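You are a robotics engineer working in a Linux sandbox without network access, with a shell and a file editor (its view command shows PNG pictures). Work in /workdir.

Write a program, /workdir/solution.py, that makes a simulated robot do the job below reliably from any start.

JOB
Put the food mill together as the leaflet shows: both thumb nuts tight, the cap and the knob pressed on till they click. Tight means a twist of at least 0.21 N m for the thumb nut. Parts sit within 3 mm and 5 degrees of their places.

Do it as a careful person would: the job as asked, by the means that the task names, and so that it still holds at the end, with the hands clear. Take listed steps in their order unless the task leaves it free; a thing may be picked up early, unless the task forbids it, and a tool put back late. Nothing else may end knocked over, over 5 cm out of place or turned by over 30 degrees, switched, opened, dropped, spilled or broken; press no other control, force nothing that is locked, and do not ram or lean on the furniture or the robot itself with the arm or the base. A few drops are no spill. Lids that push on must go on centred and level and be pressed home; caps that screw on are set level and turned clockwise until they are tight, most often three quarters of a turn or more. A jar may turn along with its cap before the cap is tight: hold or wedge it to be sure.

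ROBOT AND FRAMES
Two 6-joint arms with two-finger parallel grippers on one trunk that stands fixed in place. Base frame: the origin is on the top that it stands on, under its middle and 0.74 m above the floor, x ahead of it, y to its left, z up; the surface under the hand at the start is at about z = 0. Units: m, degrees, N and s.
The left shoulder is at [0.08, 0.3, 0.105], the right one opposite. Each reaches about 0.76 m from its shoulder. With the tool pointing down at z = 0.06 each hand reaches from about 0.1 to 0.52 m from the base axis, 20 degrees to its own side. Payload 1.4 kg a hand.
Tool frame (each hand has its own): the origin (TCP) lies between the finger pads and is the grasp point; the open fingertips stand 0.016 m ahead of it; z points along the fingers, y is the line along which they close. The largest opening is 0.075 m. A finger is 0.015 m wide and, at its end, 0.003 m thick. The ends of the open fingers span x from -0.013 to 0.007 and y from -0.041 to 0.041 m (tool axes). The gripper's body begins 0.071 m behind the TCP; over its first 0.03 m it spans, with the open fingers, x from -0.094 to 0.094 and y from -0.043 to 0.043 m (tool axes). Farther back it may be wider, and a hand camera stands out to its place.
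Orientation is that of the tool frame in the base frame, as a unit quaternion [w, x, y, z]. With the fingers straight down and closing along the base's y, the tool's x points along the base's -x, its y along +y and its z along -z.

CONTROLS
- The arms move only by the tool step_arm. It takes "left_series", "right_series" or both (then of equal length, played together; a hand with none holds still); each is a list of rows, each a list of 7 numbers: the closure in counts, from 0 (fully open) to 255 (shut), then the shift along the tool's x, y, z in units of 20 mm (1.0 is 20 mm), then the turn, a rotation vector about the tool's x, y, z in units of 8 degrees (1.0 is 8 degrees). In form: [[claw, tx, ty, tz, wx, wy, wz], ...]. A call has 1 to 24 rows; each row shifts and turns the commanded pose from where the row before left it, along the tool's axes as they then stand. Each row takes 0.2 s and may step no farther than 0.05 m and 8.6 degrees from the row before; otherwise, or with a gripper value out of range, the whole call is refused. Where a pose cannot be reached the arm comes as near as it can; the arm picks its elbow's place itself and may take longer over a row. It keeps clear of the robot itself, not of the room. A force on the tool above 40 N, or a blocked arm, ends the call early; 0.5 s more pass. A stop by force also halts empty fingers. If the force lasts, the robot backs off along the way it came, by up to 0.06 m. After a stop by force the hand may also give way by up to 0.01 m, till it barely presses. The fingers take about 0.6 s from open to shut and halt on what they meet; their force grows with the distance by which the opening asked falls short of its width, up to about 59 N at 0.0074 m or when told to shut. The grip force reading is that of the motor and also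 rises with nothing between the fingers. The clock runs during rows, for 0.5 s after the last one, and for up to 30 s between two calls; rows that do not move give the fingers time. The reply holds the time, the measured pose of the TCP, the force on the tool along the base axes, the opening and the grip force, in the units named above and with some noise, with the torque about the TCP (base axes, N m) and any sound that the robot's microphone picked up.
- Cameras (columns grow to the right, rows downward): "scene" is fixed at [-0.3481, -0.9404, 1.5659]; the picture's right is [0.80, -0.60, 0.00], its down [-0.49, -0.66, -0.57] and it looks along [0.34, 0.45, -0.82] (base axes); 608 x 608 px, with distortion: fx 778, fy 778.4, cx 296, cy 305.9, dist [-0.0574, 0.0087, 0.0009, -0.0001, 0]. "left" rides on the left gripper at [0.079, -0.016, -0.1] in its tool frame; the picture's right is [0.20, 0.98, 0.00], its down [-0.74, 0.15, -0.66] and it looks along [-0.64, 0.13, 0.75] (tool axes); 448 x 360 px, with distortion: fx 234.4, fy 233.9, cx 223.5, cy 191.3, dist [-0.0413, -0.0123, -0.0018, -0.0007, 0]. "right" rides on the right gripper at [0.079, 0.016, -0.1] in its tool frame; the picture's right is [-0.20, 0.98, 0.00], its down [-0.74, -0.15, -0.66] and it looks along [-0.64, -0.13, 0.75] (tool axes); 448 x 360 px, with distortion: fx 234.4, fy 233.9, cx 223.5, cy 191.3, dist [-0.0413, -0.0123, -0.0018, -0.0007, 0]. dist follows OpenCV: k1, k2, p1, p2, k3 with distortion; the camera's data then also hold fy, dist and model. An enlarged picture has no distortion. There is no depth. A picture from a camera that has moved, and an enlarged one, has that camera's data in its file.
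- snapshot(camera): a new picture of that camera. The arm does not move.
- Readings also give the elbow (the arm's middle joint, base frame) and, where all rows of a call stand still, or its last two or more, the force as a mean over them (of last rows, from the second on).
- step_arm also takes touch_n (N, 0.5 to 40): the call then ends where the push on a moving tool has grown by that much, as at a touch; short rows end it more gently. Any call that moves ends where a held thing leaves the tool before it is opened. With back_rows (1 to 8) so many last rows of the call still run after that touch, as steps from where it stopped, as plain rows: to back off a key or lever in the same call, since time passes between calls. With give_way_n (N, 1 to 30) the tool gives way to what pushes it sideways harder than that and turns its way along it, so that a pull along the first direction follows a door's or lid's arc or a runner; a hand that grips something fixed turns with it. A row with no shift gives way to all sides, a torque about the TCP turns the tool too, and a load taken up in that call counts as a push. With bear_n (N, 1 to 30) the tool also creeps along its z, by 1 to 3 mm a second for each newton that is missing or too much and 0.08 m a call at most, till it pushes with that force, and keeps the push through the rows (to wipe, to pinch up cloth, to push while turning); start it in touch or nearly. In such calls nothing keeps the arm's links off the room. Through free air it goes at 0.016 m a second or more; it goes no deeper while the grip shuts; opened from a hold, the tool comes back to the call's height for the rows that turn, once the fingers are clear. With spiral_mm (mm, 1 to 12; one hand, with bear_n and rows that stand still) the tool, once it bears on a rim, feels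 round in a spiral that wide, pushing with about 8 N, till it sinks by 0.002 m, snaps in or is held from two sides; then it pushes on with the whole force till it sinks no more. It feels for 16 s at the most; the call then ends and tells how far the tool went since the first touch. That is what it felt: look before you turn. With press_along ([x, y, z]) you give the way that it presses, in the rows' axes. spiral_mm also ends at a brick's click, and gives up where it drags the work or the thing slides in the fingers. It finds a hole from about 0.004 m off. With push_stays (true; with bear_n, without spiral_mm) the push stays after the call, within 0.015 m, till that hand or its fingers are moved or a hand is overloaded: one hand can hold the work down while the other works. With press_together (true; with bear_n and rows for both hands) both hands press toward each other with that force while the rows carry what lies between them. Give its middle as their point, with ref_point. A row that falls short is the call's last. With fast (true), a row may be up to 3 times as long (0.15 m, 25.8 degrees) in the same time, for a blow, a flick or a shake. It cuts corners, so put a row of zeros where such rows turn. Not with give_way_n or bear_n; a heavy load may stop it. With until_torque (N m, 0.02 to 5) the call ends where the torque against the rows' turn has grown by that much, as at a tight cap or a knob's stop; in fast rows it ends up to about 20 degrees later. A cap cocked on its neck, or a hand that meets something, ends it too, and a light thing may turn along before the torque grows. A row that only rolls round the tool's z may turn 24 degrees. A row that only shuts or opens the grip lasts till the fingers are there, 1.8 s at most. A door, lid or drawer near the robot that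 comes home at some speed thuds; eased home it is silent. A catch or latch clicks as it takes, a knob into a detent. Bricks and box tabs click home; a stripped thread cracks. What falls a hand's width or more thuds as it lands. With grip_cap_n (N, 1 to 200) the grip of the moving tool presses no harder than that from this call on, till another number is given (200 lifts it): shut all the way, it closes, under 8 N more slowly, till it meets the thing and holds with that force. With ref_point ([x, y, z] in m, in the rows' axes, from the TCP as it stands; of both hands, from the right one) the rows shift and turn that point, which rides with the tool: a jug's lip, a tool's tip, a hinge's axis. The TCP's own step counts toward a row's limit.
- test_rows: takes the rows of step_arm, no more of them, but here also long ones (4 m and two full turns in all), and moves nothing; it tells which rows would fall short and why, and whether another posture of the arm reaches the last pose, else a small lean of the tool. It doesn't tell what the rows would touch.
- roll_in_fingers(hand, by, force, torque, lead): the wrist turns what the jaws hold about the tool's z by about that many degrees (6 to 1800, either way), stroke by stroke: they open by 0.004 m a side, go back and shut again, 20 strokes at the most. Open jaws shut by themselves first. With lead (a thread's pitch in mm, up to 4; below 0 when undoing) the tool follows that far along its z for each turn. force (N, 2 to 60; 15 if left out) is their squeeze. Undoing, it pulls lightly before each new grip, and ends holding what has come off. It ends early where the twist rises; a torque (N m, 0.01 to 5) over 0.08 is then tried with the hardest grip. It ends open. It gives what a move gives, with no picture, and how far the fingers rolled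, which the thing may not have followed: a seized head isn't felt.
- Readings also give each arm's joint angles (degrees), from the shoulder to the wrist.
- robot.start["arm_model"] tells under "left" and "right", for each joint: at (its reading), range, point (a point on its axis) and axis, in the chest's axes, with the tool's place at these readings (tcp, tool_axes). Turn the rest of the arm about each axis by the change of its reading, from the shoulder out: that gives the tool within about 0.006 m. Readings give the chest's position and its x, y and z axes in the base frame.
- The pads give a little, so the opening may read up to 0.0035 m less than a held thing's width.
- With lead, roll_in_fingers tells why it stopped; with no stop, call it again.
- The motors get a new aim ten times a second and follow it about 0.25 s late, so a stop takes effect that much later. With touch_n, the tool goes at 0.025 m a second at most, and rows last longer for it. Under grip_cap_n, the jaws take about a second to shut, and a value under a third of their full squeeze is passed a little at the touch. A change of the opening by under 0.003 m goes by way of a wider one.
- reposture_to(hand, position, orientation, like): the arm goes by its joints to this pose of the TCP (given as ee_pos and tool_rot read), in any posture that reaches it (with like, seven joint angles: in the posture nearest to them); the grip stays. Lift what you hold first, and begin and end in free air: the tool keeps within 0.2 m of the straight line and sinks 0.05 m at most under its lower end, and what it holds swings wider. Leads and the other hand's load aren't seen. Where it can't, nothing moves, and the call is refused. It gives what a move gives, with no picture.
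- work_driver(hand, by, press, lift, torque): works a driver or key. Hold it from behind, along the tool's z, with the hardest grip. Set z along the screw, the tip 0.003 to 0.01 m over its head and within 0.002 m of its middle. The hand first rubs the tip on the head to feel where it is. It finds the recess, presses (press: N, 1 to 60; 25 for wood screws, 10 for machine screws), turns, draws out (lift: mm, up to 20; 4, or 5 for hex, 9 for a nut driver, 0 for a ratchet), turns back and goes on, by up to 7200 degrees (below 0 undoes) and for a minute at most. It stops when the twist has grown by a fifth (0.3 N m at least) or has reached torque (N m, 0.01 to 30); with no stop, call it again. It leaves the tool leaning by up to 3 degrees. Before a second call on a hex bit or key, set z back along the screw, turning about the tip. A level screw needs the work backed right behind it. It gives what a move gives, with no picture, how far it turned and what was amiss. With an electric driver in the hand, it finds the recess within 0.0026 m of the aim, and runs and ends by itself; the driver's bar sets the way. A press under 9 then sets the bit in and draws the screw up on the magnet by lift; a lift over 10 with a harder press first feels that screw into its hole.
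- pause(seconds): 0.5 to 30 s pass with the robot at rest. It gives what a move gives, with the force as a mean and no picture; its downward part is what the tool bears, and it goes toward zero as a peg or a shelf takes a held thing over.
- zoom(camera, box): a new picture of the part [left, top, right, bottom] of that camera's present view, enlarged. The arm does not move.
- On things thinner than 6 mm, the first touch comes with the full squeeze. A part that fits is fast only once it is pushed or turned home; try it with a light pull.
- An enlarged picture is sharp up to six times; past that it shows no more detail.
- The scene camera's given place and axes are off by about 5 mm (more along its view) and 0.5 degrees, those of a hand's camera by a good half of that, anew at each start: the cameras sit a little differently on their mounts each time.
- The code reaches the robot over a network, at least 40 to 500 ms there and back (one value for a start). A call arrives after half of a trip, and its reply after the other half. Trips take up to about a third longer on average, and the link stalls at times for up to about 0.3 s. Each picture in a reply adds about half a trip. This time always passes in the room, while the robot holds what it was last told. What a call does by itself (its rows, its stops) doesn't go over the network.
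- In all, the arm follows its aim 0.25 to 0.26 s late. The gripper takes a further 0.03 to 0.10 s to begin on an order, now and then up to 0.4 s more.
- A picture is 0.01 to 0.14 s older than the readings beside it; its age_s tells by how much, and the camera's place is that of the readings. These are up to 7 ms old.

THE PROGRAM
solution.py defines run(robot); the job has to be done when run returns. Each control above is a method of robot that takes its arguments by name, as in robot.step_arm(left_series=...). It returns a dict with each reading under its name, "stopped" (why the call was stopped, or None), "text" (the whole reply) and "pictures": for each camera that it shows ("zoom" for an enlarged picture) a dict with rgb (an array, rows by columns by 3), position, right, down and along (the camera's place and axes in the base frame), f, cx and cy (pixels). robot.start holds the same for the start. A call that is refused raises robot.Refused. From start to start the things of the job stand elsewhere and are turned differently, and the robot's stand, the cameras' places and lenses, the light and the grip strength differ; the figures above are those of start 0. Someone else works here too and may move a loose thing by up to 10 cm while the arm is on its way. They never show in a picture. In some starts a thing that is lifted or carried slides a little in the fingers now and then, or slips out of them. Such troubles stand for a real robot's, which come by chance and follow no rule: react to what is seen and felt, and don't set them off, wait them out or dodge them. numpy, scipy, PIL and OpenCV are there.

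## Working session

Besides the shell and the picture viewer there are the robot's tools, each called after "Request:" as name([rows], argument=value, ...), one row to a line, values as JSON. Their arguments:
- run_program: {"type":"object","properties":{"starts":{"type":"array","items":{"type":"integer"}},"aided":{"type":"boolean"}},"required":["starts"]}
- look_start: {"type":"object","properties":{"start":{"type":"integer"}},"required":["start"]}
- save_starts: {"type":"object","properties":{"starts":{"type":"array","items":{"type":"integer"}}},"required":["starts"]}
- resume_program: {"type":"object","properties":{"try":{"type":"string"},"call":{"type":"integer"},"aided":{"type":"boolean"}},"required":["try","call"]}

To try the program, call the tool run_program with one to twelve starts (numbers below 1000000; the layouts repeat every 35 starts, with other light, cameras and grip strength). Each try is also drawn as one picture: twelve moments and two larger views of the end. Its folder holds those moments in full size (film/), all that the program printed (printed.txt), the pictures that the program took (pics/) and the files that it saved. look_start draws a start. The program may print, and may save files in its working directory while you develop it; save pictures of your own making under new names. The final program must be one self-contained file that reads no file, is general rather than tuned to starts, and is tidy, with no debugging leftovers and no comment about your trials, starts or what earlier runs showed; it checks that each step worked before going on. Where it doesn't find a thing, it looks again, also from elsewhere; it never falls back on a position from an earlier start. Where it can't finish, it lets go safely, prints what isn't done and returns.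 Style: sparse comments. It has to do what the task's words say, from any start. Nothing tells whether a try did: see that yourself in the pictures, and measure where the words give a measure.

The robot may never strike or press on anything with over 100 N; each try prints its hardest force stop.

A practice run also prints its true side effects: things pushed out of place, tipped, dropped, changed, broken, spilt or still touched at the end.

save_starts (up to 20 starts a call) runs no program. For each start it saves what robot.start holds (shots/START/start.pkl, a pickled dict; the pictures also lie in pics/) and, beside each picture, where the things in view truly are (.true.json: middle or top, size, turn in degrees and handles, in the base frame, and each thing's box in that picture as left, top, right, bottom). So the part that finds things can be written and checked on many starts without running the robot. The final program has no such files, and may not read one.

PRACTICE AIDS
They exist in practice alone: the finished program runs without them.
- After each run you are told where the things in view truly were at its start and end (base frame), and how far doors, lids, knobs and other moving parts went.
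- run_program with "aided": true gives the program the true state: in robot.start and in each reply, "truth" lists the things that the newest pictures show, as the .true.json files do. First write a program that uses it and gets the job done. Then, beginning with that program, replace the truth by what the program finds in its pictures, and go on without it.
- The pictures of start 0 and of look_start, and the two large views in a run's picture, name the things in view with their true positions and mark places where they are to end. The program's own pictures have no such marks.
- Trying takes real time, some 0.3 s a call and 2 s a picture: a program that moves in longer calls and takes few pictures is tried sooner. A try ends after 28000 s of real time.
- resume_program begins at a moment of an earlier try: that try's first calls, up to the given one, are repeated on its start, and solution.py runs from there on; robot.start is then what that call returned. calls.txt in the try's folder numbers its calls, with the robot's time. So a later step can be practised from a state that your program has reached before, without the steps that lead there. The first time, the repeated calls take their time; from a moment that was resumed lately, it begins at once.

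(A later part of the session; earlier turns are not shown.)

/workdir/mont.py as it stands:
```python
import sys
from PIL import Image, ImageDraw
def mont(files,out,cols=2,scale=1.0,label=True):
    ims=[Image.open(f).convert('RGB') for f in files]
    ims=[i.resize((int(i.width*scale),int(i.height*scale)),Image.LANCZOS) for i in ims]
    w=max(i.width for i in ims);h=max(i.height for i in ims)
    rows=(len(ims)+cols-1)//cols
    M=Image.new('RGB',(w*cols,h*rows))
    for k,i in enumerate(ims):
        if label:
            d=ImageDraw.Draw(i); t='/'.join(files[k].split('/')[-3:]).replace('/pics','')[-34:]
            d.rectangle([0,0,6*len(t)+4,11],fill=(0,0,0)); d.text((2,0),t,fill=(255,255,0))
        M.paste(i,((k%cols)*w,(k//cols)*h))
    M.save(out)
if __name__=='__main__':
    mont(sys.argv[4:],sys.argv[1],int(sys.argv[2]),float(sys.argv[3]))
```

View /tmp/a.png

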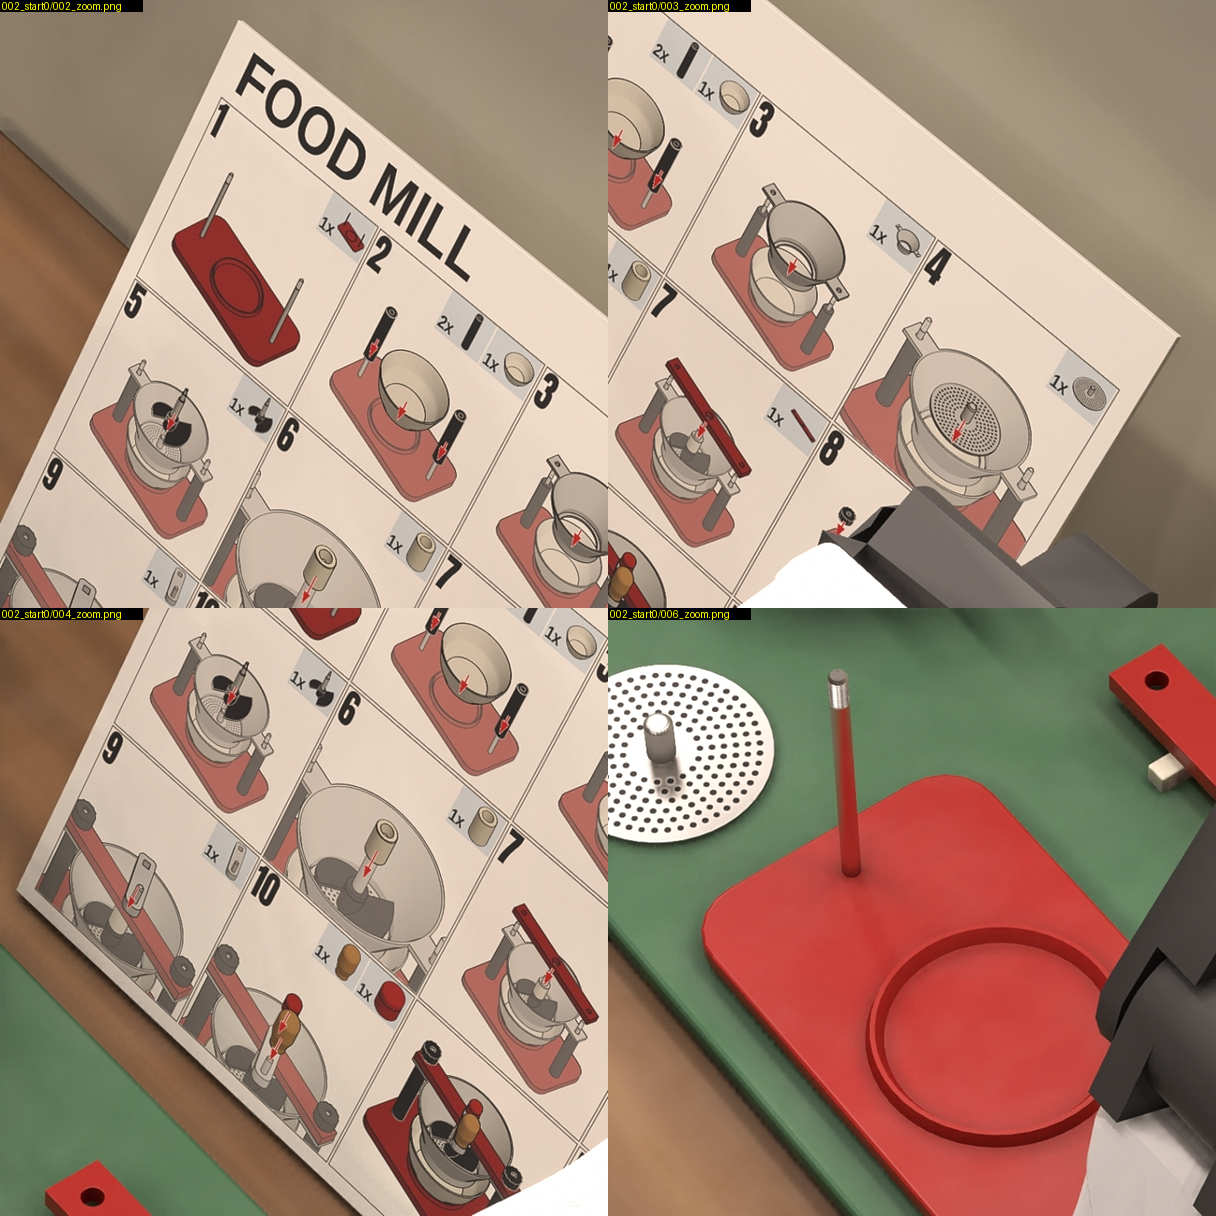

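View /tmp/b.png

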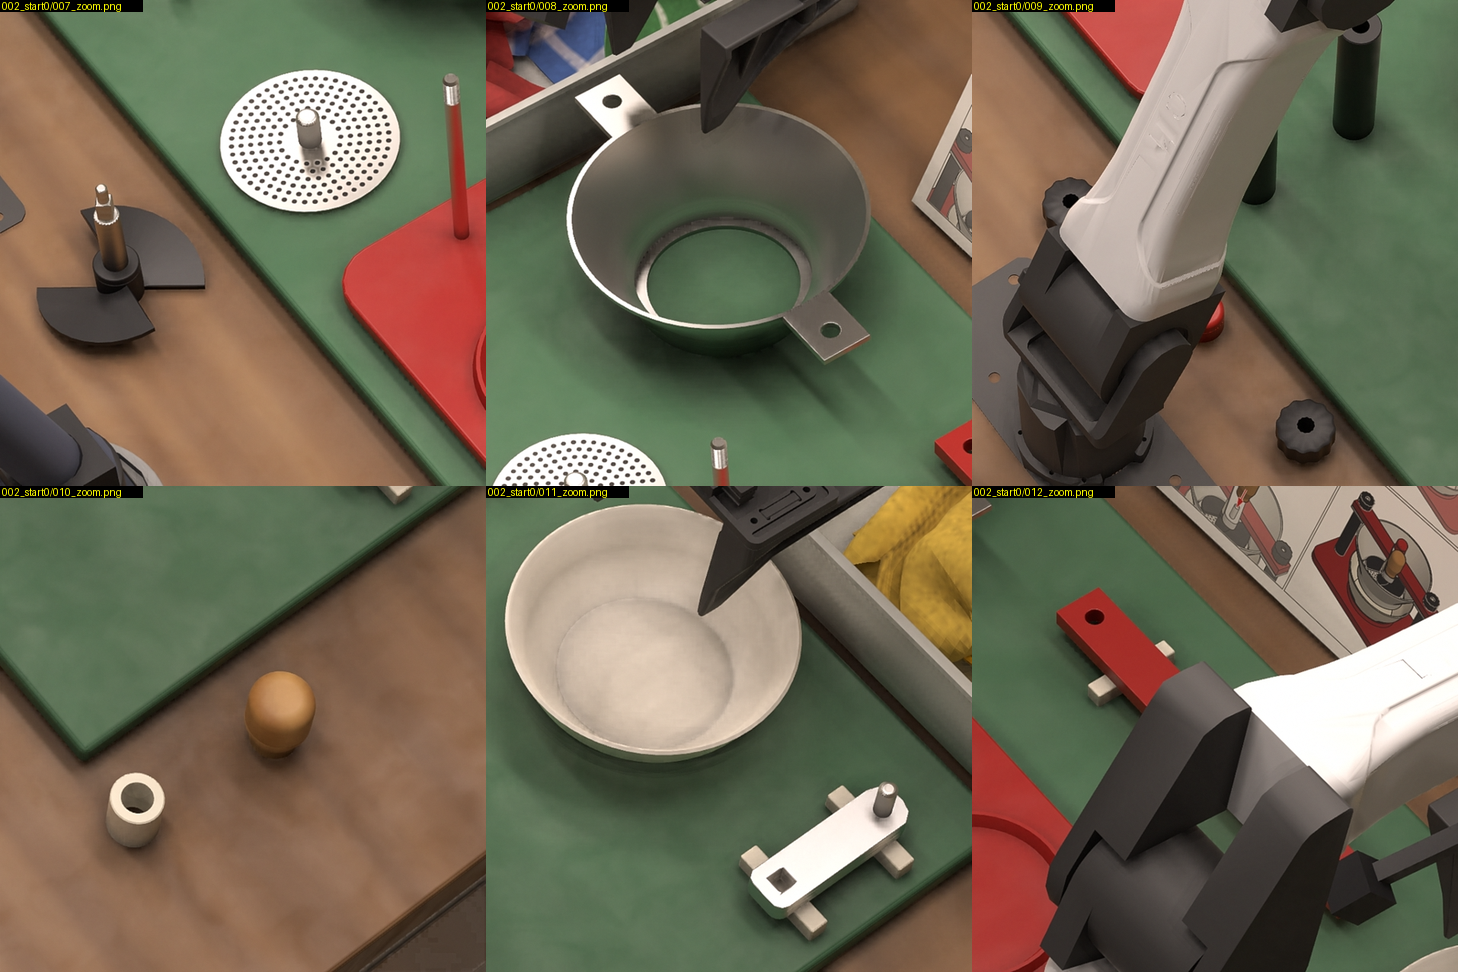

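View /tmp/c.png

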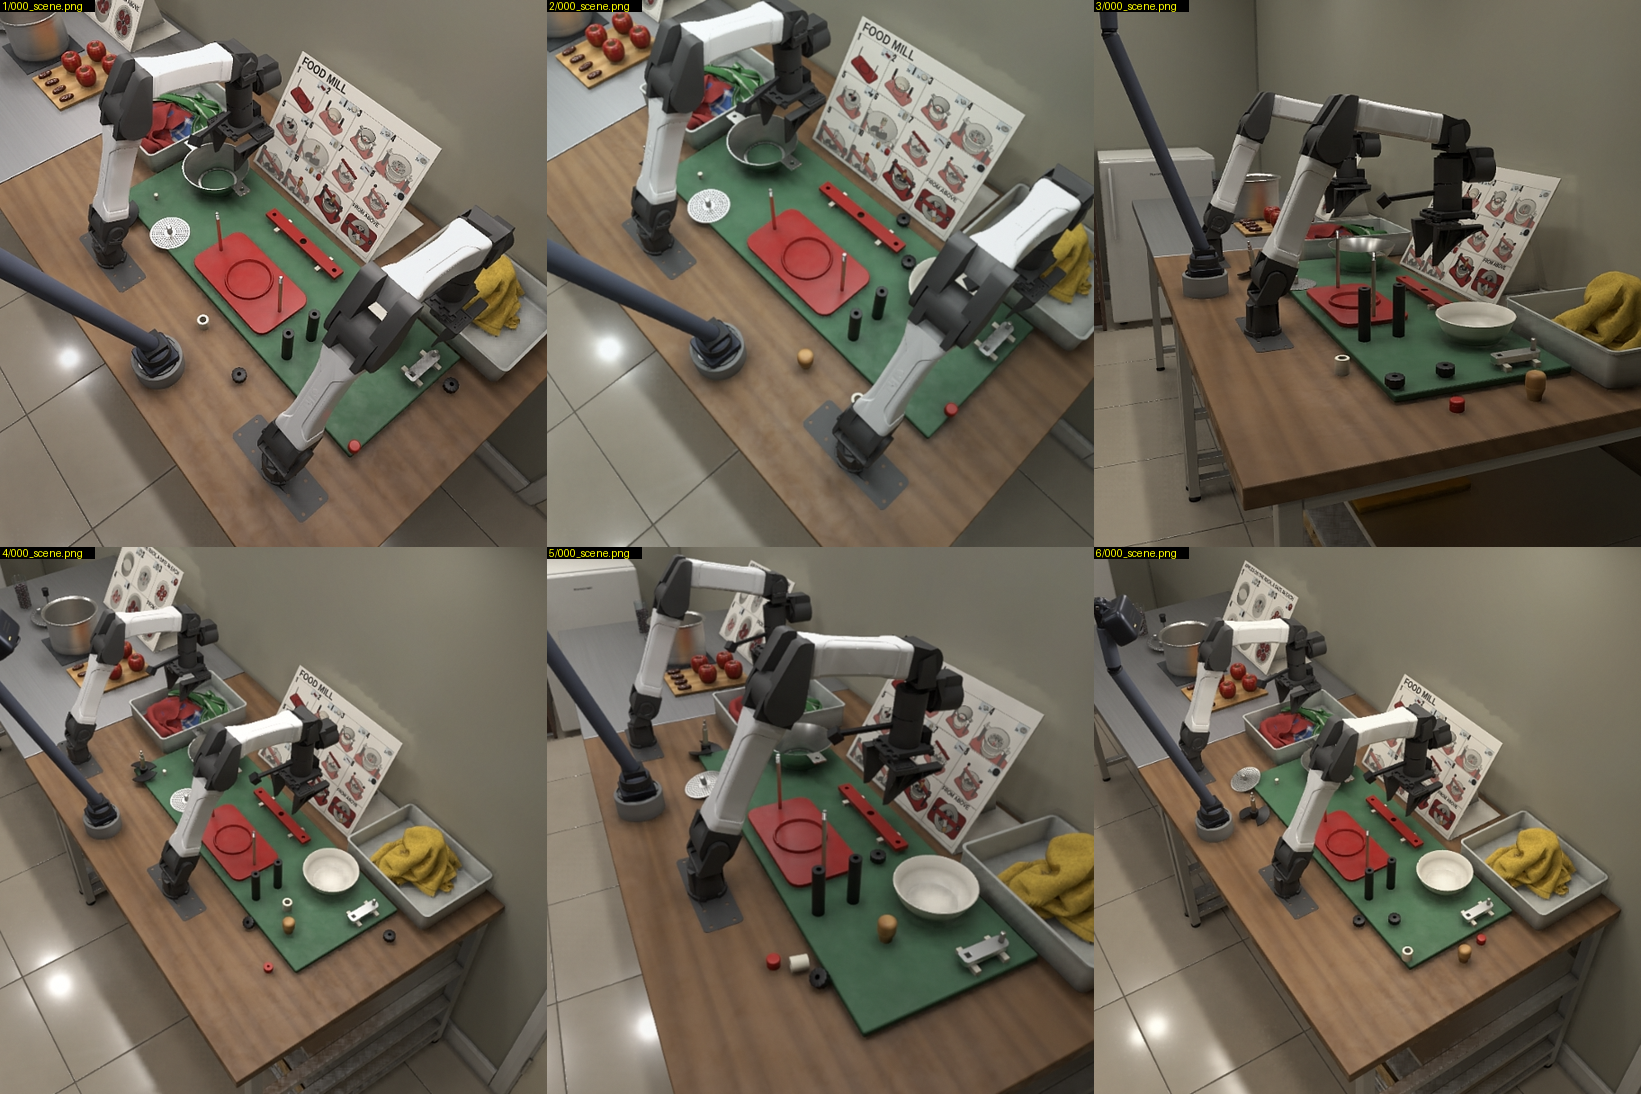

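```bash
cd /workdir; cat > tab.py <<'E'
import json,pickle,glob,numpy as np,sys
names=['catch bowl','spacer tube','mill hopper','sieve disc','mill paddle','thrust bush','mill bridge','mill crank','thumb nut','spindle cap','crank knob']
S={}
for s in sorted(int(p.split('/')[1]) for p in glob.glob('shots/*')):
    T=[]
    for c in ('scene','left','right'):
        for t in json.load(open(f'shots/{s}/pics/000_{c}.true.json'))['things']:
            if not any(t['name']==u['name'] and t.get('centre')==u.get('centre') for u in T): T.append(t)
    S[s]=T
if __name__=='__main__':
  for n in names:
    print(n)
    for s,T in S.items():
        print('  ',s,' | '.join(f"{t['centre']} yaw {t.get('yaw')} tilt {t.get('tilt')} ft {t.get('foot_top_z')}" for t in T if t['name']==n))
  print({t['name'] for T in S.values() for t in T})
  for s in S:
    st=pickle.load(open(f'shots/{s}/start.pkl','rb'))
    p=st['pictures']['scene']
    print(s,np.round(p['position'],2),np.round(p['along'],2),round(p['f']),p['rgb'].shape,st['pictures']['left']['f'],st['pictures']['left']['rgb'].shape,st['left_ee_pos'],st['right_ee_pos'],st['chest position'])
E
python3 tab.py
```

```text
catch bowl
   0 [0.392, -0.307, 0.039] yaw -90.0 tilt 0 ft [0.016, 0.062]
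   1 [0.392, -0.207, 0.039] yaw -90.0 tilt 0 ft [0.016, 0.062]
   2 [0.392, -0.207, 0.039] yaw -90.0 tilt 0 ft [0.016, 0.062]
   3 [0.392, -0.507, 0.039] yaw -90.0 tilt 0 ft [0.016, 0.062]
   4 [0.392, -0.507, 0.039] yaw -90.0 tilt 0 ft [0.016, 0.062]
   5 [0.392, -0.507, 0.039] yaw -90.0 tilt 0 ft [0.016, 0.062]
   6 [0.392, -0.507, 0.039] yaw -90.0 tilt 0 ft [0.016, 0.062]
   7 [0.402, -0.508, 0.039] yaw -90.0 tilt 0 ft [0.016, 0.062]
   8 [0.392, -0.507, 0.039] yaw -90.0 tilt 0 ft [0.016, 0.062]
   9 [0.392, -0.507, 0.039] yaw -90.0 tilt 0 ft [0.016, 0.062]
   10 [0.392, -0.507, 0.039] yaw -90.0 tilt 0 ft [0.016, 0.062]
   11 [0.392, -0.507, 0.039] yaw -90.0 tilt 0 ft [0.016, 0.062]
   12 [0.392, -0.307, 0.039] yaw -90.0 tilt 0 ft [0.016, 0.062]
   13 [0.392, -0.257, 0.039] yaw -90.0 tilt 0 ft [0.016, 0.062]
   14 [0.392, -0.507, 0.039] yaw -90.0 tilt 0 ft [0.016, 0.062]
   15 [0.379, -0.508, 0.039] yaw 93.0 tilt 0 ft [0.016, 0.062]
   16 [0.392, -0.507, 0.039] yaw -90.0 tilt 0 ft [0.016, 0.062]
   17 [0.392, -0.507, 0.039] yaw -90.0 tilt 0 ft [0.016, 0.062]
   18 [0.392, -0.307, 0.039] yaw -90.0 tilt 0 ft [0.016, 0.062]
   19 [0.392, -0.507, 0.039] yaw -90.0 tilt 0 ft [0.016, 0.062]
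spacer tube
   0 [0.272, -0.247, 0.064] yaw -90.0 tilt 0 ft [0.016, 0.111] | [0.207, -0.247, 0.064] yaw -90.0 tilt 0 ft [0.016, 0.111]
   1 [0.272, -0.147, 0.064] yaw -90.0 tilt 0 ft [0.016, 0.111] | [0.207, -0.147, 0.064] yaw -90.0 tilt 0 ft [0.016, 0.111]
   2 [0.272, -0.147, 0.064] yaw -90.0 tilt 0 ft [0.016, 0.111] | [0.207, -0.147, 0.064] yaw -90.0 tilt 0 ft [0.016, 0.111]
   3 [0.272, -0.447, 0.064] yaw -90.0 tilt 0 ft [0.016, 0.111] | [0.207, -0.447, 0.064] yaw -90.0 tilt 0 ft [0.016, 0.111]
   4 [0.272, -0.447, 0.064] yaw -90.0 tilt 0 ft [0.016, 0.111] | [0.207, -0.447, 0.064] yaw -90.0 tilt 0 ft [0.016, 0.111]
   5 [0.272, -0.447, 0.064] yaw -90.0 tilt 0 ft [0.016, 0.111] | [0.207, -0.447, 0.064] yaw -90.0 tilt 0 ft [0.016, 0.111]
   6 [0.272, -0.447, 0.064] yaw -90.0 tilt 0 ft [0.016, 0.111] | [0.207, -0.447, 0.064] yaw -90.0 tilt 0 ft [0.016, 0.111]
   7 [0.272, -0.447, 0.064] yaw -90.0 tilt 0 ft [0.016, 0.111] | [0.207, -0.447, 0.064] yaw -90.0 tilt 0 ft [0.016, 0.111]
   8 [0.272, -0.447, 0.064] yaw -90.0 tilt 0 ft [0.016, 0.111] | [0.207, -0.447, 0.064] yaw -90.0 tilt 0 ft [0.016, 0.111]
   9 [0.272, -0.447, 0.064] yaw -90.0 tilt 0 ft [0.016, 0.111] | [0.207, -0.447, 0.064] yaw -90.0 tilt 0 ft [0.016, 0.111]
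   10 [0.272, -0.447, 0.064] yaw -90.0 tilt 0 ft [0.016, 0.111] | [0.207, -0.447, 0.064] yaw -90.0 tilt 0 ft [0.016, 0.111]
   11 [0.272, -0.447, 0.064] yaw -90.0 tilt 0 ft [0.016, 0.111] | [0.207, -0.447, 0.064] yaw -90.0 tilt 0 ft [0.016, 0.111]
   12 [0.272, -0.247, 0.064] yaw -90.0 tilt 0 ft [0.016, 0.111] | [0.207, -0.247, 0.064] yaw -90.0 tilt 0 ft [0.016, 0.111]
   13 [0.272, -0.197, 0.064] yaw -90.0 tilt 0 ft [0.016, 0.111]
   14 [0.272, -0.447, 0.064] yaw -90.0 tilt 0 ft [0.016, 0.111] | [0.207, -0.447, 0.064] yaw -90.0 tilt 0 ft [0.016, 0.111]
   15 [0.272, -0.447, 0.064] yaw -90.0 tilt 0 ft [0.016, 0.111] | [0.207, -0.447, 0.064] yaw -90.0 tilt 0 ft [0.016, 0.111]
   16 [0.272, -0.447, 0.064] yaw -90.0 tilt 0 ft [0.016, 0.111] | [0.207, -0.447, 0.064] yaw -90.0 tilt 0 ft [0.016, 0.111]
   17 [0.272, -0.447, 0.064] yaw -90.0 tilt 0 ft [0.016, 0.111] | [0.207, -0.447, 0.064] yaw -90.0 tilt 0 ft [0.016, 0.111]
   18 [0.272, -0.247, 0.064] yaw -90.0 tilt 0 ft [0.016, 0.111] | [0.207, -0.247, 0.064] yaw -90.0 tilt 0 ft [0.016, 0.111]
   19 [0.272, -0.447, 0.064] yaw -90.0 tilt 0 ft [0.016, 0.111] | [0.207, -0.447, 0.064] yaw -90.0 tilt 0 ft [0.016, 0.111]
mill hopper
   0 [0.38, 0.223, 0.046] yaw -90.0 tilt 0 ft [0.016, 0.075]
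   1 [0.38, 0.323, 0.046] yaw -90.0 tilt 0 ft [0.016, 0.075]
   2 [0.38, 0.323, 0.046] yaw -90.0 tilt 0 ft [0.016, 0.075]
   3 [0.38, 0.023, 0.046] yaw -90.0 tilt 0 ft [0.016, 0.075]
   4 [0.38, 0.023, 0.046] yaw -90.0 tilt 0 ft [0.016, 0.075]
   5 [0.38, 0.023, 0.046] yaw -90.0 tilt 0 ft [0.016, 0.075]
   6 [0.38, 0.023, 0.046] yaw -90.0 tilt 0 ft [0.016, 0.075]
   7 [0.38, 0.023, 0.046] yaw -90.0 tilt 0 ft [0.016, 0.075]
   8 [0.38, 0.023, 0.046] yaw -90.0 tilt 0 ft [0.016, 0.075]
   9 [0.38, 0.023, 0.046] yaw -90.0 tilt 0 ft [0.016, 0.075]
   10 [0.38, 0.023, 0.046] yaw -90.0 tilt 0 ft [0.016, 0.075]
   11 [0.38, 0.023, 0.046] yaw -90.0 tilt 0 ft [0.016, 0.075]
   12 [0.342, 0.23, 0.046] yaw -91.0 tilt 0 ft [0.016, 0.075]
   13 [0.38, 0.273, 0.046] yaw -90.0 tilt 0 ft [0.016, 0.075]
   14 [0.358, 0.02, 0.046] yaw 180.0 tilt 0 ft [0.016, 0.075]
   15 [0.38, 0.023, 0.046] yaw -90.0 tilt 0 ft [0.016, 0.075]
   16 [0.407, 0.0, 0.046] yaw 86.0 tilt 0 ft [0.016, 0.075]
   17 [0.38, 0.023, 0.046] yaw -90.0 tilt 0 ft [0.016, 0.075]
   18 [0.38, 0.223, 0.046] yaw -90.0 tilt 0 ft [0.016, 0.075]
   19 [0.38, 0.023, 0.046] yaw -90.0 tilt 0 ft [0.016, 0.075]
sieve disc
   0 [0.232, 0.143, 0.028] yaw -90.0 tilt 0 ft [0.016, 0.039]
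   1 [0.198, 0.261, 0.028] yaw -98.0 tilt 0 ft [0.016, 0.039]
   2 [0.195, 0.293, 0.028] yaw 144.0 tilt 0 ft [0.016, 0.039]
   3 [0.19, -0.065, 0.028] yaw -16.0 tilt 0 ft [0.016, 0.039]
   4 [0.232, -0.057, 0.028] yaw -90.0 tilt 0 ft [0.016, 0.039]
   5 [0.144, 0.018, 0.022] yaw 87.0 tilt 14 ft [-0.001, 0.045]
   6 [0.159, 0.14, 0.026] yaw 98.0 tilt 19 ft [-0.002, 0.054]
   7 [0.205, -0.049, 0.028] yaw 35.0 tilt 0 ft [0.016, 0.039]
   8 [0.232, -0.057, 0.028] yaw -90.0 tilt 0 ft [0.016, 0.039]
   9 [0.205, -0.041, 0.028] yaw 76.0 tilt 0 ft [0.016, 0.039]
   10 [0.136, -0.054, 0.021] yaw 113.0 tilt 12 ft [-0.003, 0.046]
   11 [0.195, -0.05, 0.028] yaw 28.0 tilt 0 ft [0.016, 0.039]
   12 [0.176, 0.353, 0.027] yaw 11.0 tilt 20 ft [-0.003, 0.056]
   13 [0.197, 0.195, 0.028] yaw -55.0 tilt 0 ft [0.016, 0.039]
   14 [0.157, -0.054, 0.025] yaw -163.0 tilt 18 ft [-0.004, 0.054]
   15 [0.22, -0.074, 0.028] yaw 87.0 tilt 0 ft [0.016, 0.039]
   16 [0.136, -0.069, 0.021] yaw -11.0 tilt 12 ft [-0.002, 0.044]
   17 [0.232, -0.057, 0.028] yaw -90.0 tilt 0 ft [0.016, 0.039]
   18 [0.202, 0.363, 0.024] yaw -157.0 tilt 16 ft [-0.004, 0.052]
   19 [0.14, -0.027, 0.022] yaw -166.0 tilt 13 ft [-0.002, 0.046]
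mill paddle
   0 [0.107, 0.132, 0.043] yaw 144.0 tilt 0 ft [0.0, 0.087]
   1 [0.136, 0.391, 0.045] yaw 75.0 tilt 10 ft [-0.007, 0.097]
   2 [0.166, 0.473, 0.044] yaw 171.0 tilt 5 ft [-0.003, 0.091]
   3 [0.127, 0.095, 0.045] yaw 93.0 tilt 10 ft [-0.007, 0.097]
   4 [0.185, 0.11, 0.059] yaw 6.0 tilt 0 ft [0.016, 0.103]
   5 [0.197, 0.179, 0.045] yaw 157.0 tilt 7 ft [-0.006, 0.095]
   6 [0.116, -0.008, 0.043] yaw 73.0 tilt 0 ft [0.0, 0.087]
   7 
   8 [0.208, 0.13, 0.059] yaw -75.0 tilt 0 ft [0.016, 0.103]
   9 [0.138, 0.108, 0.045] yaw -125.0 tilt 7 ft [-0.004, 0.093]
   10 [0.188, 0.146, 0.059] yaw 171.0 tilt 0 ft [0.016, 0.103]
   11 [0.178, 0.077, 0.059] yaw 10.0 tilt 0 ft [0.016, 0.103]
   12 [0.112, 0.123, 0.043] yaw -150.0 tilt 0 ft [0.0, 0.087]
   13 [0.207, 0.374, 0.059] yaw 14.0 tilt 0 ft [0.016, 0.103]
   14 [0.139, 0.082, 0.045] yaw -125.0 tilt 6 ft [-0.004, 0.093]
   15 [0.132, 0.067, 0.045] yaw 79.0 tilt 9 ft [-0.006, 0.096]
   16 [0.12, 0.132, 0.046] yaw -143.0 tilt 30 ft [-0.02, 0.112]
   17 [0.182, 0.078, 0.059] yaw -10.0 tilt 0 ft [0.016, 0.103]
   18 [0.122, 0.024, 0.043] yaw -178.0 tilt 0 ft [0.0, 0.087]
   19 [0.136, 0.121, 0.051] yaw 139.0 tilt 20 ft [-0.01, 0.112]
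thrust bush
   0 [0.169, -0.505, 0.014] yaw 32.0 tilt 0 ft [0.0, 0.027]
   1 [0.122, 0.02, 0.014] yaw 127.0 tilt 0 ft [0.0, 0.027]
   2 [0.124, -0.242, 0.014] yaw 110.0 tilt 0 ft [0.0, 0.027]
   3 [0.135, -0.536, 0.014] yaw -92.0 tilt 0 ft [0.0, 0.027]
   4 [0.252, -0.517, 0.03] yaw 168.0 tilt 0 ft [0.016, 0.043]
   5 [0.138, -0.526, 0.011] yaw 79.0 tilt 90 ft [-0.003, 0.026]
   6 [0.177, -0.647, 0.03] yaw -173.0 tilt 0 ft [0.016, 0.043]
   7 [0.134, -0.603, 0.011] yaw 102.0 tilt 90 ft [-0.003, 0.026]
   8 [0.472, -0.379, 0.03] yaw 123.0 tilt 0 ft [0.016, 0.043]
   9 [0.444, -0.691, 0.014] yaw 81.0 tilt 0 ft [0.0, 0.027]
   10 [0.443, -0.718, 0.014] yaw 177.0 tilt 0 ft [0.0, 0.027]
   11 [0.147, -0.596, 0.014] yaw -84.0 tilt 0 ft [0.0, 0.027]
   12 [0.467, -0.157, 0.03] yaw 105.0 tilt 0 ft [0.016, 0.043]
   13 [0.367, -0.442, 0.014] yaw 24.0 tilt 0 ft [0.0, 0.027]
   14 [0.209, -0.702, 0.014] yaw -133.0 tilt 0 ft [0.0, 0.027]
   15 [0.131, -0.598, 0.011] yaw -89.0 tilt 90 ft [-0.005, 0.028]
   16 [0.259, -0.639, 0.03] yaw -19.0 tilt 0 ft [0.016, 0.043]
   17 [0.353, -0.7, 0.014] yaw -39.0 tilt 0 ft [0.0, 0.027]
   18 [0.494, -0.197, 0.011] yaw -86.0 tilt 90 ft [0.0, 0.023]
   19 [0.145, -0.536, 0.011] yaw -102.0 tilt 90 ft [-0.005, 0.028]
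mill bridge
   0 [0.412, -0.062, 0.031] yaw -90.0 tilt 0 ft [0.026, 0.036]
   1 [0.412, 0.038, 0.031] yaw -90.0 tilt 0 ft [0.026, 0.036]
   2 [0.412, 0.038, 0.031] yaw -90.0 tilt 0 ft [0.026, 0.036]
   3 [0.412, -0.262, 0.031] yaw -90.0 tilt 0 ft [0.026, 0.036]
   4 [0.412, -0.262, 0.031] yaw -90.0 tilt 0 ft [0.026, 0.036]
   5 [0.412, -0.262, 0.031] yaw -90.0 tilt 0 ft [0.026, 0.036]
   6 [0.412, -0.262, 0.031] yaw -90.0 tilt 0 ft [0.026, 0.036]
   7 [0.412, -0.262, 0.031] yaw -90.0 tilt 0 ft [0.026, 0.036]
   8 [0.412, -0.262, 0.031] yaw -90.0 tilt 0 ft [0.026, 0.036]
   9 [0.412, -0.262, 0.031] yaw -90.0 tilt 0 ft [0.026, 0.036]
   10 [0.412, -0.262, 0.031] yaw -90.0 tilt 0 ft [0.026, 0.036]
   11 [0.412, -0.262, 0.031] yaw -90.0 tilt 0 ft [0.026, 0.036]
   12 [0.412, -0.062, 0.031] yaw -90.0 tilt 0 ft [0.026, 0.036]
   13 [0.412, -0.012, 0.031] yaw -90.0 tilt 0 ft [0.026, 0.036]
   14 [0.412, -0.262, 0.031] yaw -90.0 tilt 0 ft [0.026, 0.036]
   15 [0.412, -0.262, 0.031] yaw -90.0 tilt 0 ft [0.026, 0.036]
   16 [0.412, -0.262, 0.031] yaw -90.0 tilt 0 ft [0.026, 0.036]
   17 [0.412, -0.262, 0.031] yaw -90.0 tilt 0 ft [0.026, 0.036]
   18 [0.412, -0.062, 0.031] yaw -90.0 tilt 0 ft [0.026, 0.036]
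   19 [0.412, -0.262, 0.031] yaw -90.0 tilt 0 ft [0.026, 0.036]
mill crank
   0 [0.393, -0.437, 0.042] yaw 0.0 tilt 0 ft [0.026, 0.057]
   1 [0.393, -0.337, 0.042] yaw 0.0 tilt 0 ft [0.026, 0.057]
   2 [0.393, -0.337, 0.042] yaw 0.0 tilt 0 ft [0.026, 0.057]
   3 [0.393, -0.637, 0.042] yaw 0.0 tilt 0 ft [0.026, 0.057]
   4 [0.393, -0.637, 0.042] yaw 0.0 tilt 0 ft [0.026, 0.057]
   5 [0.393, -0.637, 0.042] yaw 0.0 tilt 0 ft [0.026, 0.057]
   6 [0.393, -0.637, 0.042] yaw 0.0 tilt 0 ft [0.026, 0.057]
   7 [0.393, -0.637, 0.042] yaw 0.0 tilt 0 ft [0.026, 0.057]
   8 [0.393, -0.637, 0.042] yaw 0.0 tilt 0 ft [0.026, 0.057]
   9 [0.393, -0.637, 0.042] yaw 0.0 tilt 0 ft [0.026, 0.057]
   10 [0.393, -0.637, 0.042] yaw 0.0 tilt 0 ft [0.026, 0.057]
   11 [0.393, -0.637, 0.042] yaw 0.0 tilt 0 ft [0.026, 0.057]
   12 [0.393, -0.437, 0.042] yaw 0.0 tilt 0 ft [0.026, 0.057]
   13 [0.393, -0.387, 0.042] yaw 0.0 tilt 0 ft [0.026, 0.057]
   14 [0.393, -0.637, 0.042] yaw 0.0 tilt 0 ft [0.026, 0.057]
   15 [0.393, -0.637, 0.042] yaw 0.0 tilt 0 ft [0.026, 0.057]
   16 [0.393, -0.637, 0.042] yaw 0.0 tilt 0 ft [0.026, 0.057]
   17 [0.393, -0.637, 0.042] yaw 0.0 tilt 0 ft [0.026, 0.057]
   18 [0.393, -0.437, 0.042] yaw 0.0 tilt 0 ft [0.026, 0.057]
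   19 [0.393, -0.637, 0.042] yaw 0.0 tilt 0 ft [0.026, 0.057]
thumb nut
   0 [0.125, -0.198, 0.009] yaw 27.0 tilt 0 ft [0.0, 0.018] | [0.145, -0.371, 0.009] yaw -134.0 tilt 0 ft [0.0, 0.018]
   1 [0.109, -0.119, 0.009] yaw 24.0 tilt 0 ft [0.0, 0.018] | [0.416, -0.397, 0.009] yaw 76.0 tilt 0 ft [0.0, 0.018]
   2 [0.474, -0.029, 0.025] yaw -168.0 tilt 0 ft [0.016, 0.034] | [0.402, -0.109, 0.025] yaw 2.0 tilt 0 ft [0.016, 0.034]
   3 [0.178, -0.647, 0.025] yaw 160.0 tilt 0 ft [0.016, 0.034] | [0.267, -0.636, 0.025] yaw 82.0 tilt 0 ft [0.016, 0.034]
   4 [0.41, -0.717, 0.009] yaw 124.0 tilt 0 ft [0.0, 0.018] | [0.153, -0.498, 0.012] yaw -19.0 tilt 34 ft [-0.006, 0.031]
   5 [0.362, -0.376, 0.025] yaw 135.0 tilt 0 ft [0.016, 0.034] | [0.154, -0.565, 0.012] yaw 158.0 tilt 36 ft [-0.007, 0.031]
   6 [0.214, -0.545, 0.025] yaw 41.0 tilt 0 ft [0.016, 0.034] | [0.148, -0.493, 0.009] yaw -144.0 tilt 0 ft [0.0, 0.018]
   7 [0.138, -0.417, 0.009] yaw -76.0 tilt 0 ft [0.0, 0.018] | [0.124, -0.486, 0.009] yaw 57.0 tilt 0 ft [0.0, 0.018]
   8 [0.436, -0.701, 0.009] yaw 124.0 tilt 0 ft [0.0, 0.018] | [0.138, -0.563, 0.015] yaw -87.0 tilt 90 ft [-0.004, 0.033]
   9 [0.256, -0.574, 0.025] yaw -116.0 tilt 0 ft [0.016, 0.034] | [0.397, -0.707, 0.009] yaw 35.0 tilt 0 ft [0.0, 0.018]
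   10 [0.474, -0.256, 0.025] yaw 53.0 tilt 0 ft [0.016, 0.034] | [0.139, -0.461, 0.015] yaw 84.0 tilt 90 ft [-0.004, 0.033]
   11 [0.381, -0.734, 0.009] yaw 91.0 tilt 0 ft [0.0, 0.018] | [0.142, -0.501, 0.009] yaw 92.0 tilt 0 ft [0.0, 0.018]
   12 [0.371, -0.534, 0.009] yaw -67.0 tilt 0 ft [0.0, 0.018] | [0.308, -0.452, 0.025] yaw 127.0 tilt 0 ft [0.016, 0.034]
   13 [0.439, -0.437, 0.012] yaw -135.0 tilt 29 ft [-0.006, 0.03] | [0.152, 0.004, 0.009] yaw -74.0 tilt 0 ft [0.0, 0.018]
   14 [0.13, -0.469, 0.009] yaw -46.0 tilt 0 ft [0.0, 0.018] | [0.287, -0.664, 0.025] yaw -48.0 tilt 0 ft [0.016, 0.034]
   15 [0.264, -0.735, 0.009] yaw 171.0 tilt 0 ft [0.0, 0.018]
   16 [0.19, -0.608, 0.025] yaw 27.0 tilt 0 ft [0.016, 0.034] | [0.206, -0.717, 0.009] yaw 4.0 tilt 0 ft [0.0, 0.018]
   17 [0.154, -0.529, 0.012] yaw -15.0 tilt 37 ft [-0.007, 0.031] | [0.146, -0.25, 0.009] yaw 121.0 tilt 0 ft [0.0, 0.018]
   18 [0.22, -0.506, 0.009] yaw 79.0 tilt 0 ft [0.0, 0.018]
   19 [0.45, -0.702, 0.009] yaw -136.0 tilt 0 ft [0.0, 0.018] | [0.257, -0.723, 0.009] yaw 34.0 tilt 0 ft [0.0, 0.018]
spindle cap
   0 [0.143, -0.288, 0.009] yaw 28.0 tilt 0 ft [0.0, 0.017]
   1 [0.182, -0.364, 0.025] yaw 103.0 tilt 0 ft [0.016, 0.033]
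   2 [0.23, -0.366, 0.025] yaw -170.0 tilt 0 ft [0.016, 0.033]
   3 [0.244, -0.718, 0.009] yaw 168.0 tilt 0 ft [0.0, 0.017]
   4 [0.122, -0.626, 0.009] yaw -148.0 tilt 180 ft [0.0, 0.017]
   5 [0.105, -0.505, 0.009] yaw -91.0 tilt 0 ft [0.0, 0.017]
   6 [0.357, -0.695, 0.009] yaw 114.0 tilt 0 ft [0.0, 0.017]
   7 [0.174, -0.542, 0.025] yaw -90.0 tilt 0 ft [0.016, 0.033]
   8 [0.245, -0.654, 0.025] yaw 114.0 tilt 0 ft [0.016, 0.033]
   9 [0.459, -0.372, 0.025] yaw -21.0 tilt 0 ft [0.016, 0.033]
   10 [0.421, -0.408, 0.025] yaw -140.0 tilt 0 ft [0.016, 0.033]
   11 [0.132, -0.351, 0.009] yaw -170.0 tilt 0 ft [0.0, 0.017]
   12 
   13 [0.133, -0.332, 0.009] yaw 23.0 tilt 0 ft [0.0, 0.017]
   14 [0.294, -0.613, 0.025] yaw -3.0 tilt 0 ft [0.016, 0.033]
   15 [0.38, -0.71, 0.009] yaw 10.0 tilt 180 ft [0.0, 0.017]
   16 [0.399, -0.731, 0.009] yaw -36.0 tilt 0 ft [0.0, 0.017]
   17 [0.143, -0.316, 0.009] yaw 170.0 tilt 0 ft [0.0, 0.017]
   18 [0.113, -0.236, 0.009] yaw 140.0 tilt 0 ft [0.0, 0.017]
   19 [0.108, -0.526, 0.009] yaw -165.0 tilt 0 ft [0.0, 0.017]
crank knob
   0 [0.246, -0.511, 0.021] yaw 105.0 tilt 0 ft [0.0, 0.042]
   1 
   2 [0.108, -0.122, 0.021] yaw -177.0 tilt 0 ft [0.0, 0.042]
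   3 [0.369, -0.726, 0.021] yaw 151.0 tilt 0 ft [0.0, 0.042]
   4 [0.217, -0.572, 0.037] yaw 55.0 tilt 0 ft [0.016, 0.058]
   5 [0.279, -0.542, 0.037] yaw 119.0 tilt 0 ft [0.016, 0.058]
   6 [0.29, -0.712, 0.021] yaw 45.0 tilt 0 ft [0.0, 0.042]
   7 [0.31, -0.702, 0.021] yaw 179.0 tilt 0 ft [0.0, 0.042]
   8 [0.17, -0.645, 0.037] yaw 38.0 tilt 0 ft [0.016, 0.058]
   9 [0.325, -0.789, 0.015] yaw 10.0 tilt 79 ft [-0.01, 0.039]
   10 [0.235, -0.74, 0.021] yaw 39.0 tilt 0 ft [0.0, 0.042]
   11 [0.32, -0.699, 0.021] yaw -17.0 tilt 0 ft [0.0, 0.042]
   12 [0.194, -0.524, 0.021] yaw 57.0 tilt 0 ft [0.0, 0.042]
   13 [0.306, -0.475, 0.021] yaw -178.0 tilt 0 ft [0.0, 0.042]
   14 [0.112, -0.535, 0.021] yaw -33.0 tilt 0 ft [0.0, 0.042]
   15 [0.23, -0.708, 0.015] yaw -55.0 tilt 79 ft [-0.006, 0.035]
   16 [0.346, -0.735, 0.021] yaw -87.0 tilt 0 ft [0.0, 0.042]
   17 [0.134, -0.614, 0.021] yaw 157.0 tilt 0 ft [0.0, 0.042]
   18 [0.135, -0.126, 0.021] yaw -23.0 tilt 0 ft [0.0, 0.042]
   19 [0.29, -0.649, 0.037] yaw -26.0 tilt 0 ft [0.016, 0.058]
{'spindle cap', 'mill crank', 'mill paddle', 'thrust bush', 'mill hopper', 'red napkin', 'mill bridge', 'linen basket', 'crank knob', 'yellow t-shirt', 'green dish cloth', 'spacer tube', 'sieve disc', 'catch bowl', 'thumb nut', 'blue tea towel', 'shirt basket', 'mill leaflet'}
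0 [-0.35 -0.94  1.57] [ 0.34  0.45 -0.82] 778 (608, 608, 3) 234.4 (360, 448, 3) [0.3978, 0.2945, 0.1155] [0.3987, -0.2956, 0.1208] [-0.0001, 0.0001, 0.1051]
1 [-0.12 -0.47  0.98] [ 0.35  0.43 -0.83] 591 (608, 608, 3) 234.4 (360, 448, 3) [0.3933, 0.2954, 0.1177] [0.3987, -0.2948, 0.1224] [-0.0001, 0.0001, 0.105]
2 [-0.13 -0.42  0.94] [ 0.35  0.39 -0.85] 600 (608, 608, 3) 234.4 (360, 448, 3) [0.3987, 0.2944, 0.1155] [0.3994, -0.2943, 0.1229] [0.0001, -0.0, 0.1049]
3 [-0.2  -1.51  0.44] [ 0.35  0.9  -0.26] 778 (608, 608, 3) 234.4 (360, 448, 3) [0.3966, 0.2954, 0.1156] [0.3985, -0.295, 0.1211] [0.0003, 0.0001, 0.105]
4 [-0.36 -1.32  1.42] [ 0.38  0.56 -0.74] 778 (608, 608, 3) 234.4 (360, 448, 3) [0.3996, 0.295, 0.1076] [0.3993, -0.2952, 0.1208] [-0.0, -0.0, 0.1051]
5 [-0.07 -1.    0.66] [ 0.34  0.72 -0.6 ] 596 (608, 608, 3) 234.4 (360, 448, 3) [0.3965, 0.2942, 0.1156] [0.3993, -0.2944, 0.121] [0.0, -0.0002, 0.105]
6 [-0.45 -1.4   1.29] [ 0.41  0.63 -0.66] 778 (608, 608, 3) 234.4 (360, 448, 3) [0.393, 0.2945, 0.1164] [0.3991, -0.295, 0.1208] [0.0, 0.0001, 0.1052]
7 [0.07 0.62 0.72] [ 0.16 -0.77 -0.62] 622 (608, 608, 3) 234.4 (360, 448, 3) [0.3964, 0.2947, 0.11] [0.0678, -0.5704, 0.1115] [-0.0001, 0.0001, 0.105]
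8 [-0.48 -1.08  1.55] [ 0.44  0.42 -0.79] 778 (608, 608, 3) 234.4 (360, 448, 3) [0.3982, 0.2948, 0.1153] [0.1885, -0.6289, 0.1172] [-0.0, -0.0001, 0.1049]
9 [-0.4   0.74  0.88] [ 0.54 -0.65 -0.54] 778 (608, 608, 3) 234.4 (360, 448, 3) [0.397, 0.294, 0.1156] [0.1912, -0.6297, 0.1171] [-0.0001, -0.0, 0.1049]
10 [-0.02  0.53  0.78] [ 0.33 -0.69 -0.65] 602 (608, 608, 3) 234.4 (360, 448, 3) [0.3972, 0.2948, 0.1155] [0.189, -0.6281, 0.118] [-0.0001, -0.0001, 0.105]
11 [-0.03  0.45  0.92] [ 0.23 -0.65 -0.72] 629 (608, 608, 3) 234.4 (360, 448, 3) [0.3992, 0.2944, 0.108] [0.0847, -0.6422, 0.1178] [0.0001, 0.0, 0.1053]
12 [-0.31  0.7   1.11] [ 0.38 -0.52 -0.76] 778 (608, 608, 3) 234.4 (360, 448, 3) [0.3978, 0.2947, 0.1161] [0.3987, -0.2948, 0.121] [0.0001, -0.0001, 0.105]
13 [-0.18 -1.1   1.43] [ 0.28  0.59 -0.75] 778 (608, 608, 3) 234.4 (360, 448, 3) [0.3962, 0.2945, 0.1156] [0.3987, -0.2947, 0.1206] [0.0, -0.0001, 0.105]
14 [-0.25 -0.79  0.88] [ 0.46  0.45 -0.77] 584 (608, 608, 3) 234.4 (360, 448, 3) [0.397, 0.2942, 0.1153] [0.3994, -0.2947, 0.1208] [0.0001, 0.0001, 0.1049]
15 [-0.01 -0.49  1.14] [ 0.21  0.13 -0.97] 545 (608, 608, 3) 234.4 (360, 448, 3) [0.3978, 0.2945, 0.1157] [0.3985, -0.2951, 0.1211] [0.0001, 0.0001, 0.105]
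16 [-0.01 -0.47  1.16] [ 0.19  0.16 -0.97] 545 (608, 608, 3) 234.4 (360, 448, 3) [0.3948, 0.2945, 0.1157] [0.3991, -0.2953, 0.1205] [0.0, -0.0, 0.1052]
17 [-0.22  0.49  0.77] [ 0.43 -0.68 -0.59] 740 (608, 608, 3) 234.4 (360, 448, 3) [0.3975, 0.2956, 0.115] [0.1894, -0.63, 0.1175] [0.0001, 0.0001, 0.1049]
18 [-0.09  0.81  1.16] [ 0.22 -0.6  -0.77] 696 (608, 608, 3) 234.4 (360, 448, 3) [0.3986, 0.2941, 0.1169] [0.3983, -0.2951, 0.1221] [-0.0001, -0.0, 0.1049]
19 [-0.6  -0.98  1.01] [ 0.64  0.46 -0.62] 736 (608, 608, 3) 234.4 (360, 448, 3) [0.3975, 0.2955, 0.1163] [0.1897, -0.6301, 0.1179] [-0.0002, -0.0, 0.105]
```

```bash
cd /workdir; python3 mont.py /tmp/c.png 4 0.72 shots/{7,8,9,10,11,12,13,14,15,16,17,18}/pics/000_scene.png
cat > solution.py <<'E'
import numpy as np, time
def show(r,h='right'):
    print(r['time_s'],r[h+'_ee_pos'],r[h+'_tool_rot'],r[h+'_ft_force'],r[h+'_moment'],r[h+'_gripper_width'],r[h+'_grasp_force'],r[h+'_joint angles'],r['stopped'],list(r['pictures']), round(time.time()-T0,1))
def run(robot):
    global T0
    T0=time.time()
    print([a for a in dir(robot) if not a.startswith('__')])
    show(robot.start)
    r=robot.step_arm(right_series=[[0,0,0,-1,0,0,0]]*4); print(r['text']); print(r.keys()); show(r)
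    for i in range(3):
        r=robot.step_arm(right_series=[[0,0,0,0,0,0,0]]*2); show(r)
    for i in range(6):
        r=robot.step_arm(right_series=[[0,0,0.05,0,0,0,0]]); show(r)
    for i in range(6):
        r=robot.step_arm(right_series=[[0,0,-0.05,0,0,0,0]]); show(r)
    for i in range(6):
        r=robot.step_arm(right_series=[[0,0,0,0.05,0,0,0]]); show(r)
    for i in range(6):
        r=robot.step_arm(right_series=[[0,0,0,-0.05,0,0,0]]); show(r)
    for i in range(6):
        r=robot.step_arm(right_series=[[0,0.05,0,0,0,0,0]]); show(r)
    for i in range(6):
        r=robot.step_arm(right_series=[[0,-0.05,0,0,0,0,0]]); show(r)
    for c in (50,100,150,200,255):
        r=robot.step_arm(right_series=[[c,0,0,0,0,0,0]]); show(r)
    r=robot.snapshot(camera='right'); print(r['text']); print(r.keys(), {k:v for k,v in r['pictures']['right'].items() if k!='rgb'}, time.time()-T0)
    r=robot.zoom(camera='right',box=[0,0,448,360]); print(r['text']); print(r.keys(), {k:(v if k!='rgb' else v.shape) for k,v in r['pictures']['zoom'].items()}, time.time()-T0)
    r=robot.zoom(camera='right',box=[170,110,270,210]); print(r['text']); print(r.keys(), {k:(v if k!='rgb' else v.shape) for k,v in r['pictures']['zoom'].items()}, time.time()-T0)
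    r=robot.zoom(camera='right',box=[120,130,320,190]); print(r['text']); print(r.keys(), {k:(v if k!='rgb' else v.shape) for k,v in r['pictures']['zoom'].items()}, time.time()-T0)
    r=robot.test_rows(right_series=[[0,10,0,0,0,0,0],[0,0,0,0,0,0,10]]); print(r['text'], r.keys())
    r=robot.pause(seconds=1); print(r['text']);
E
```

```text
(no output)
```

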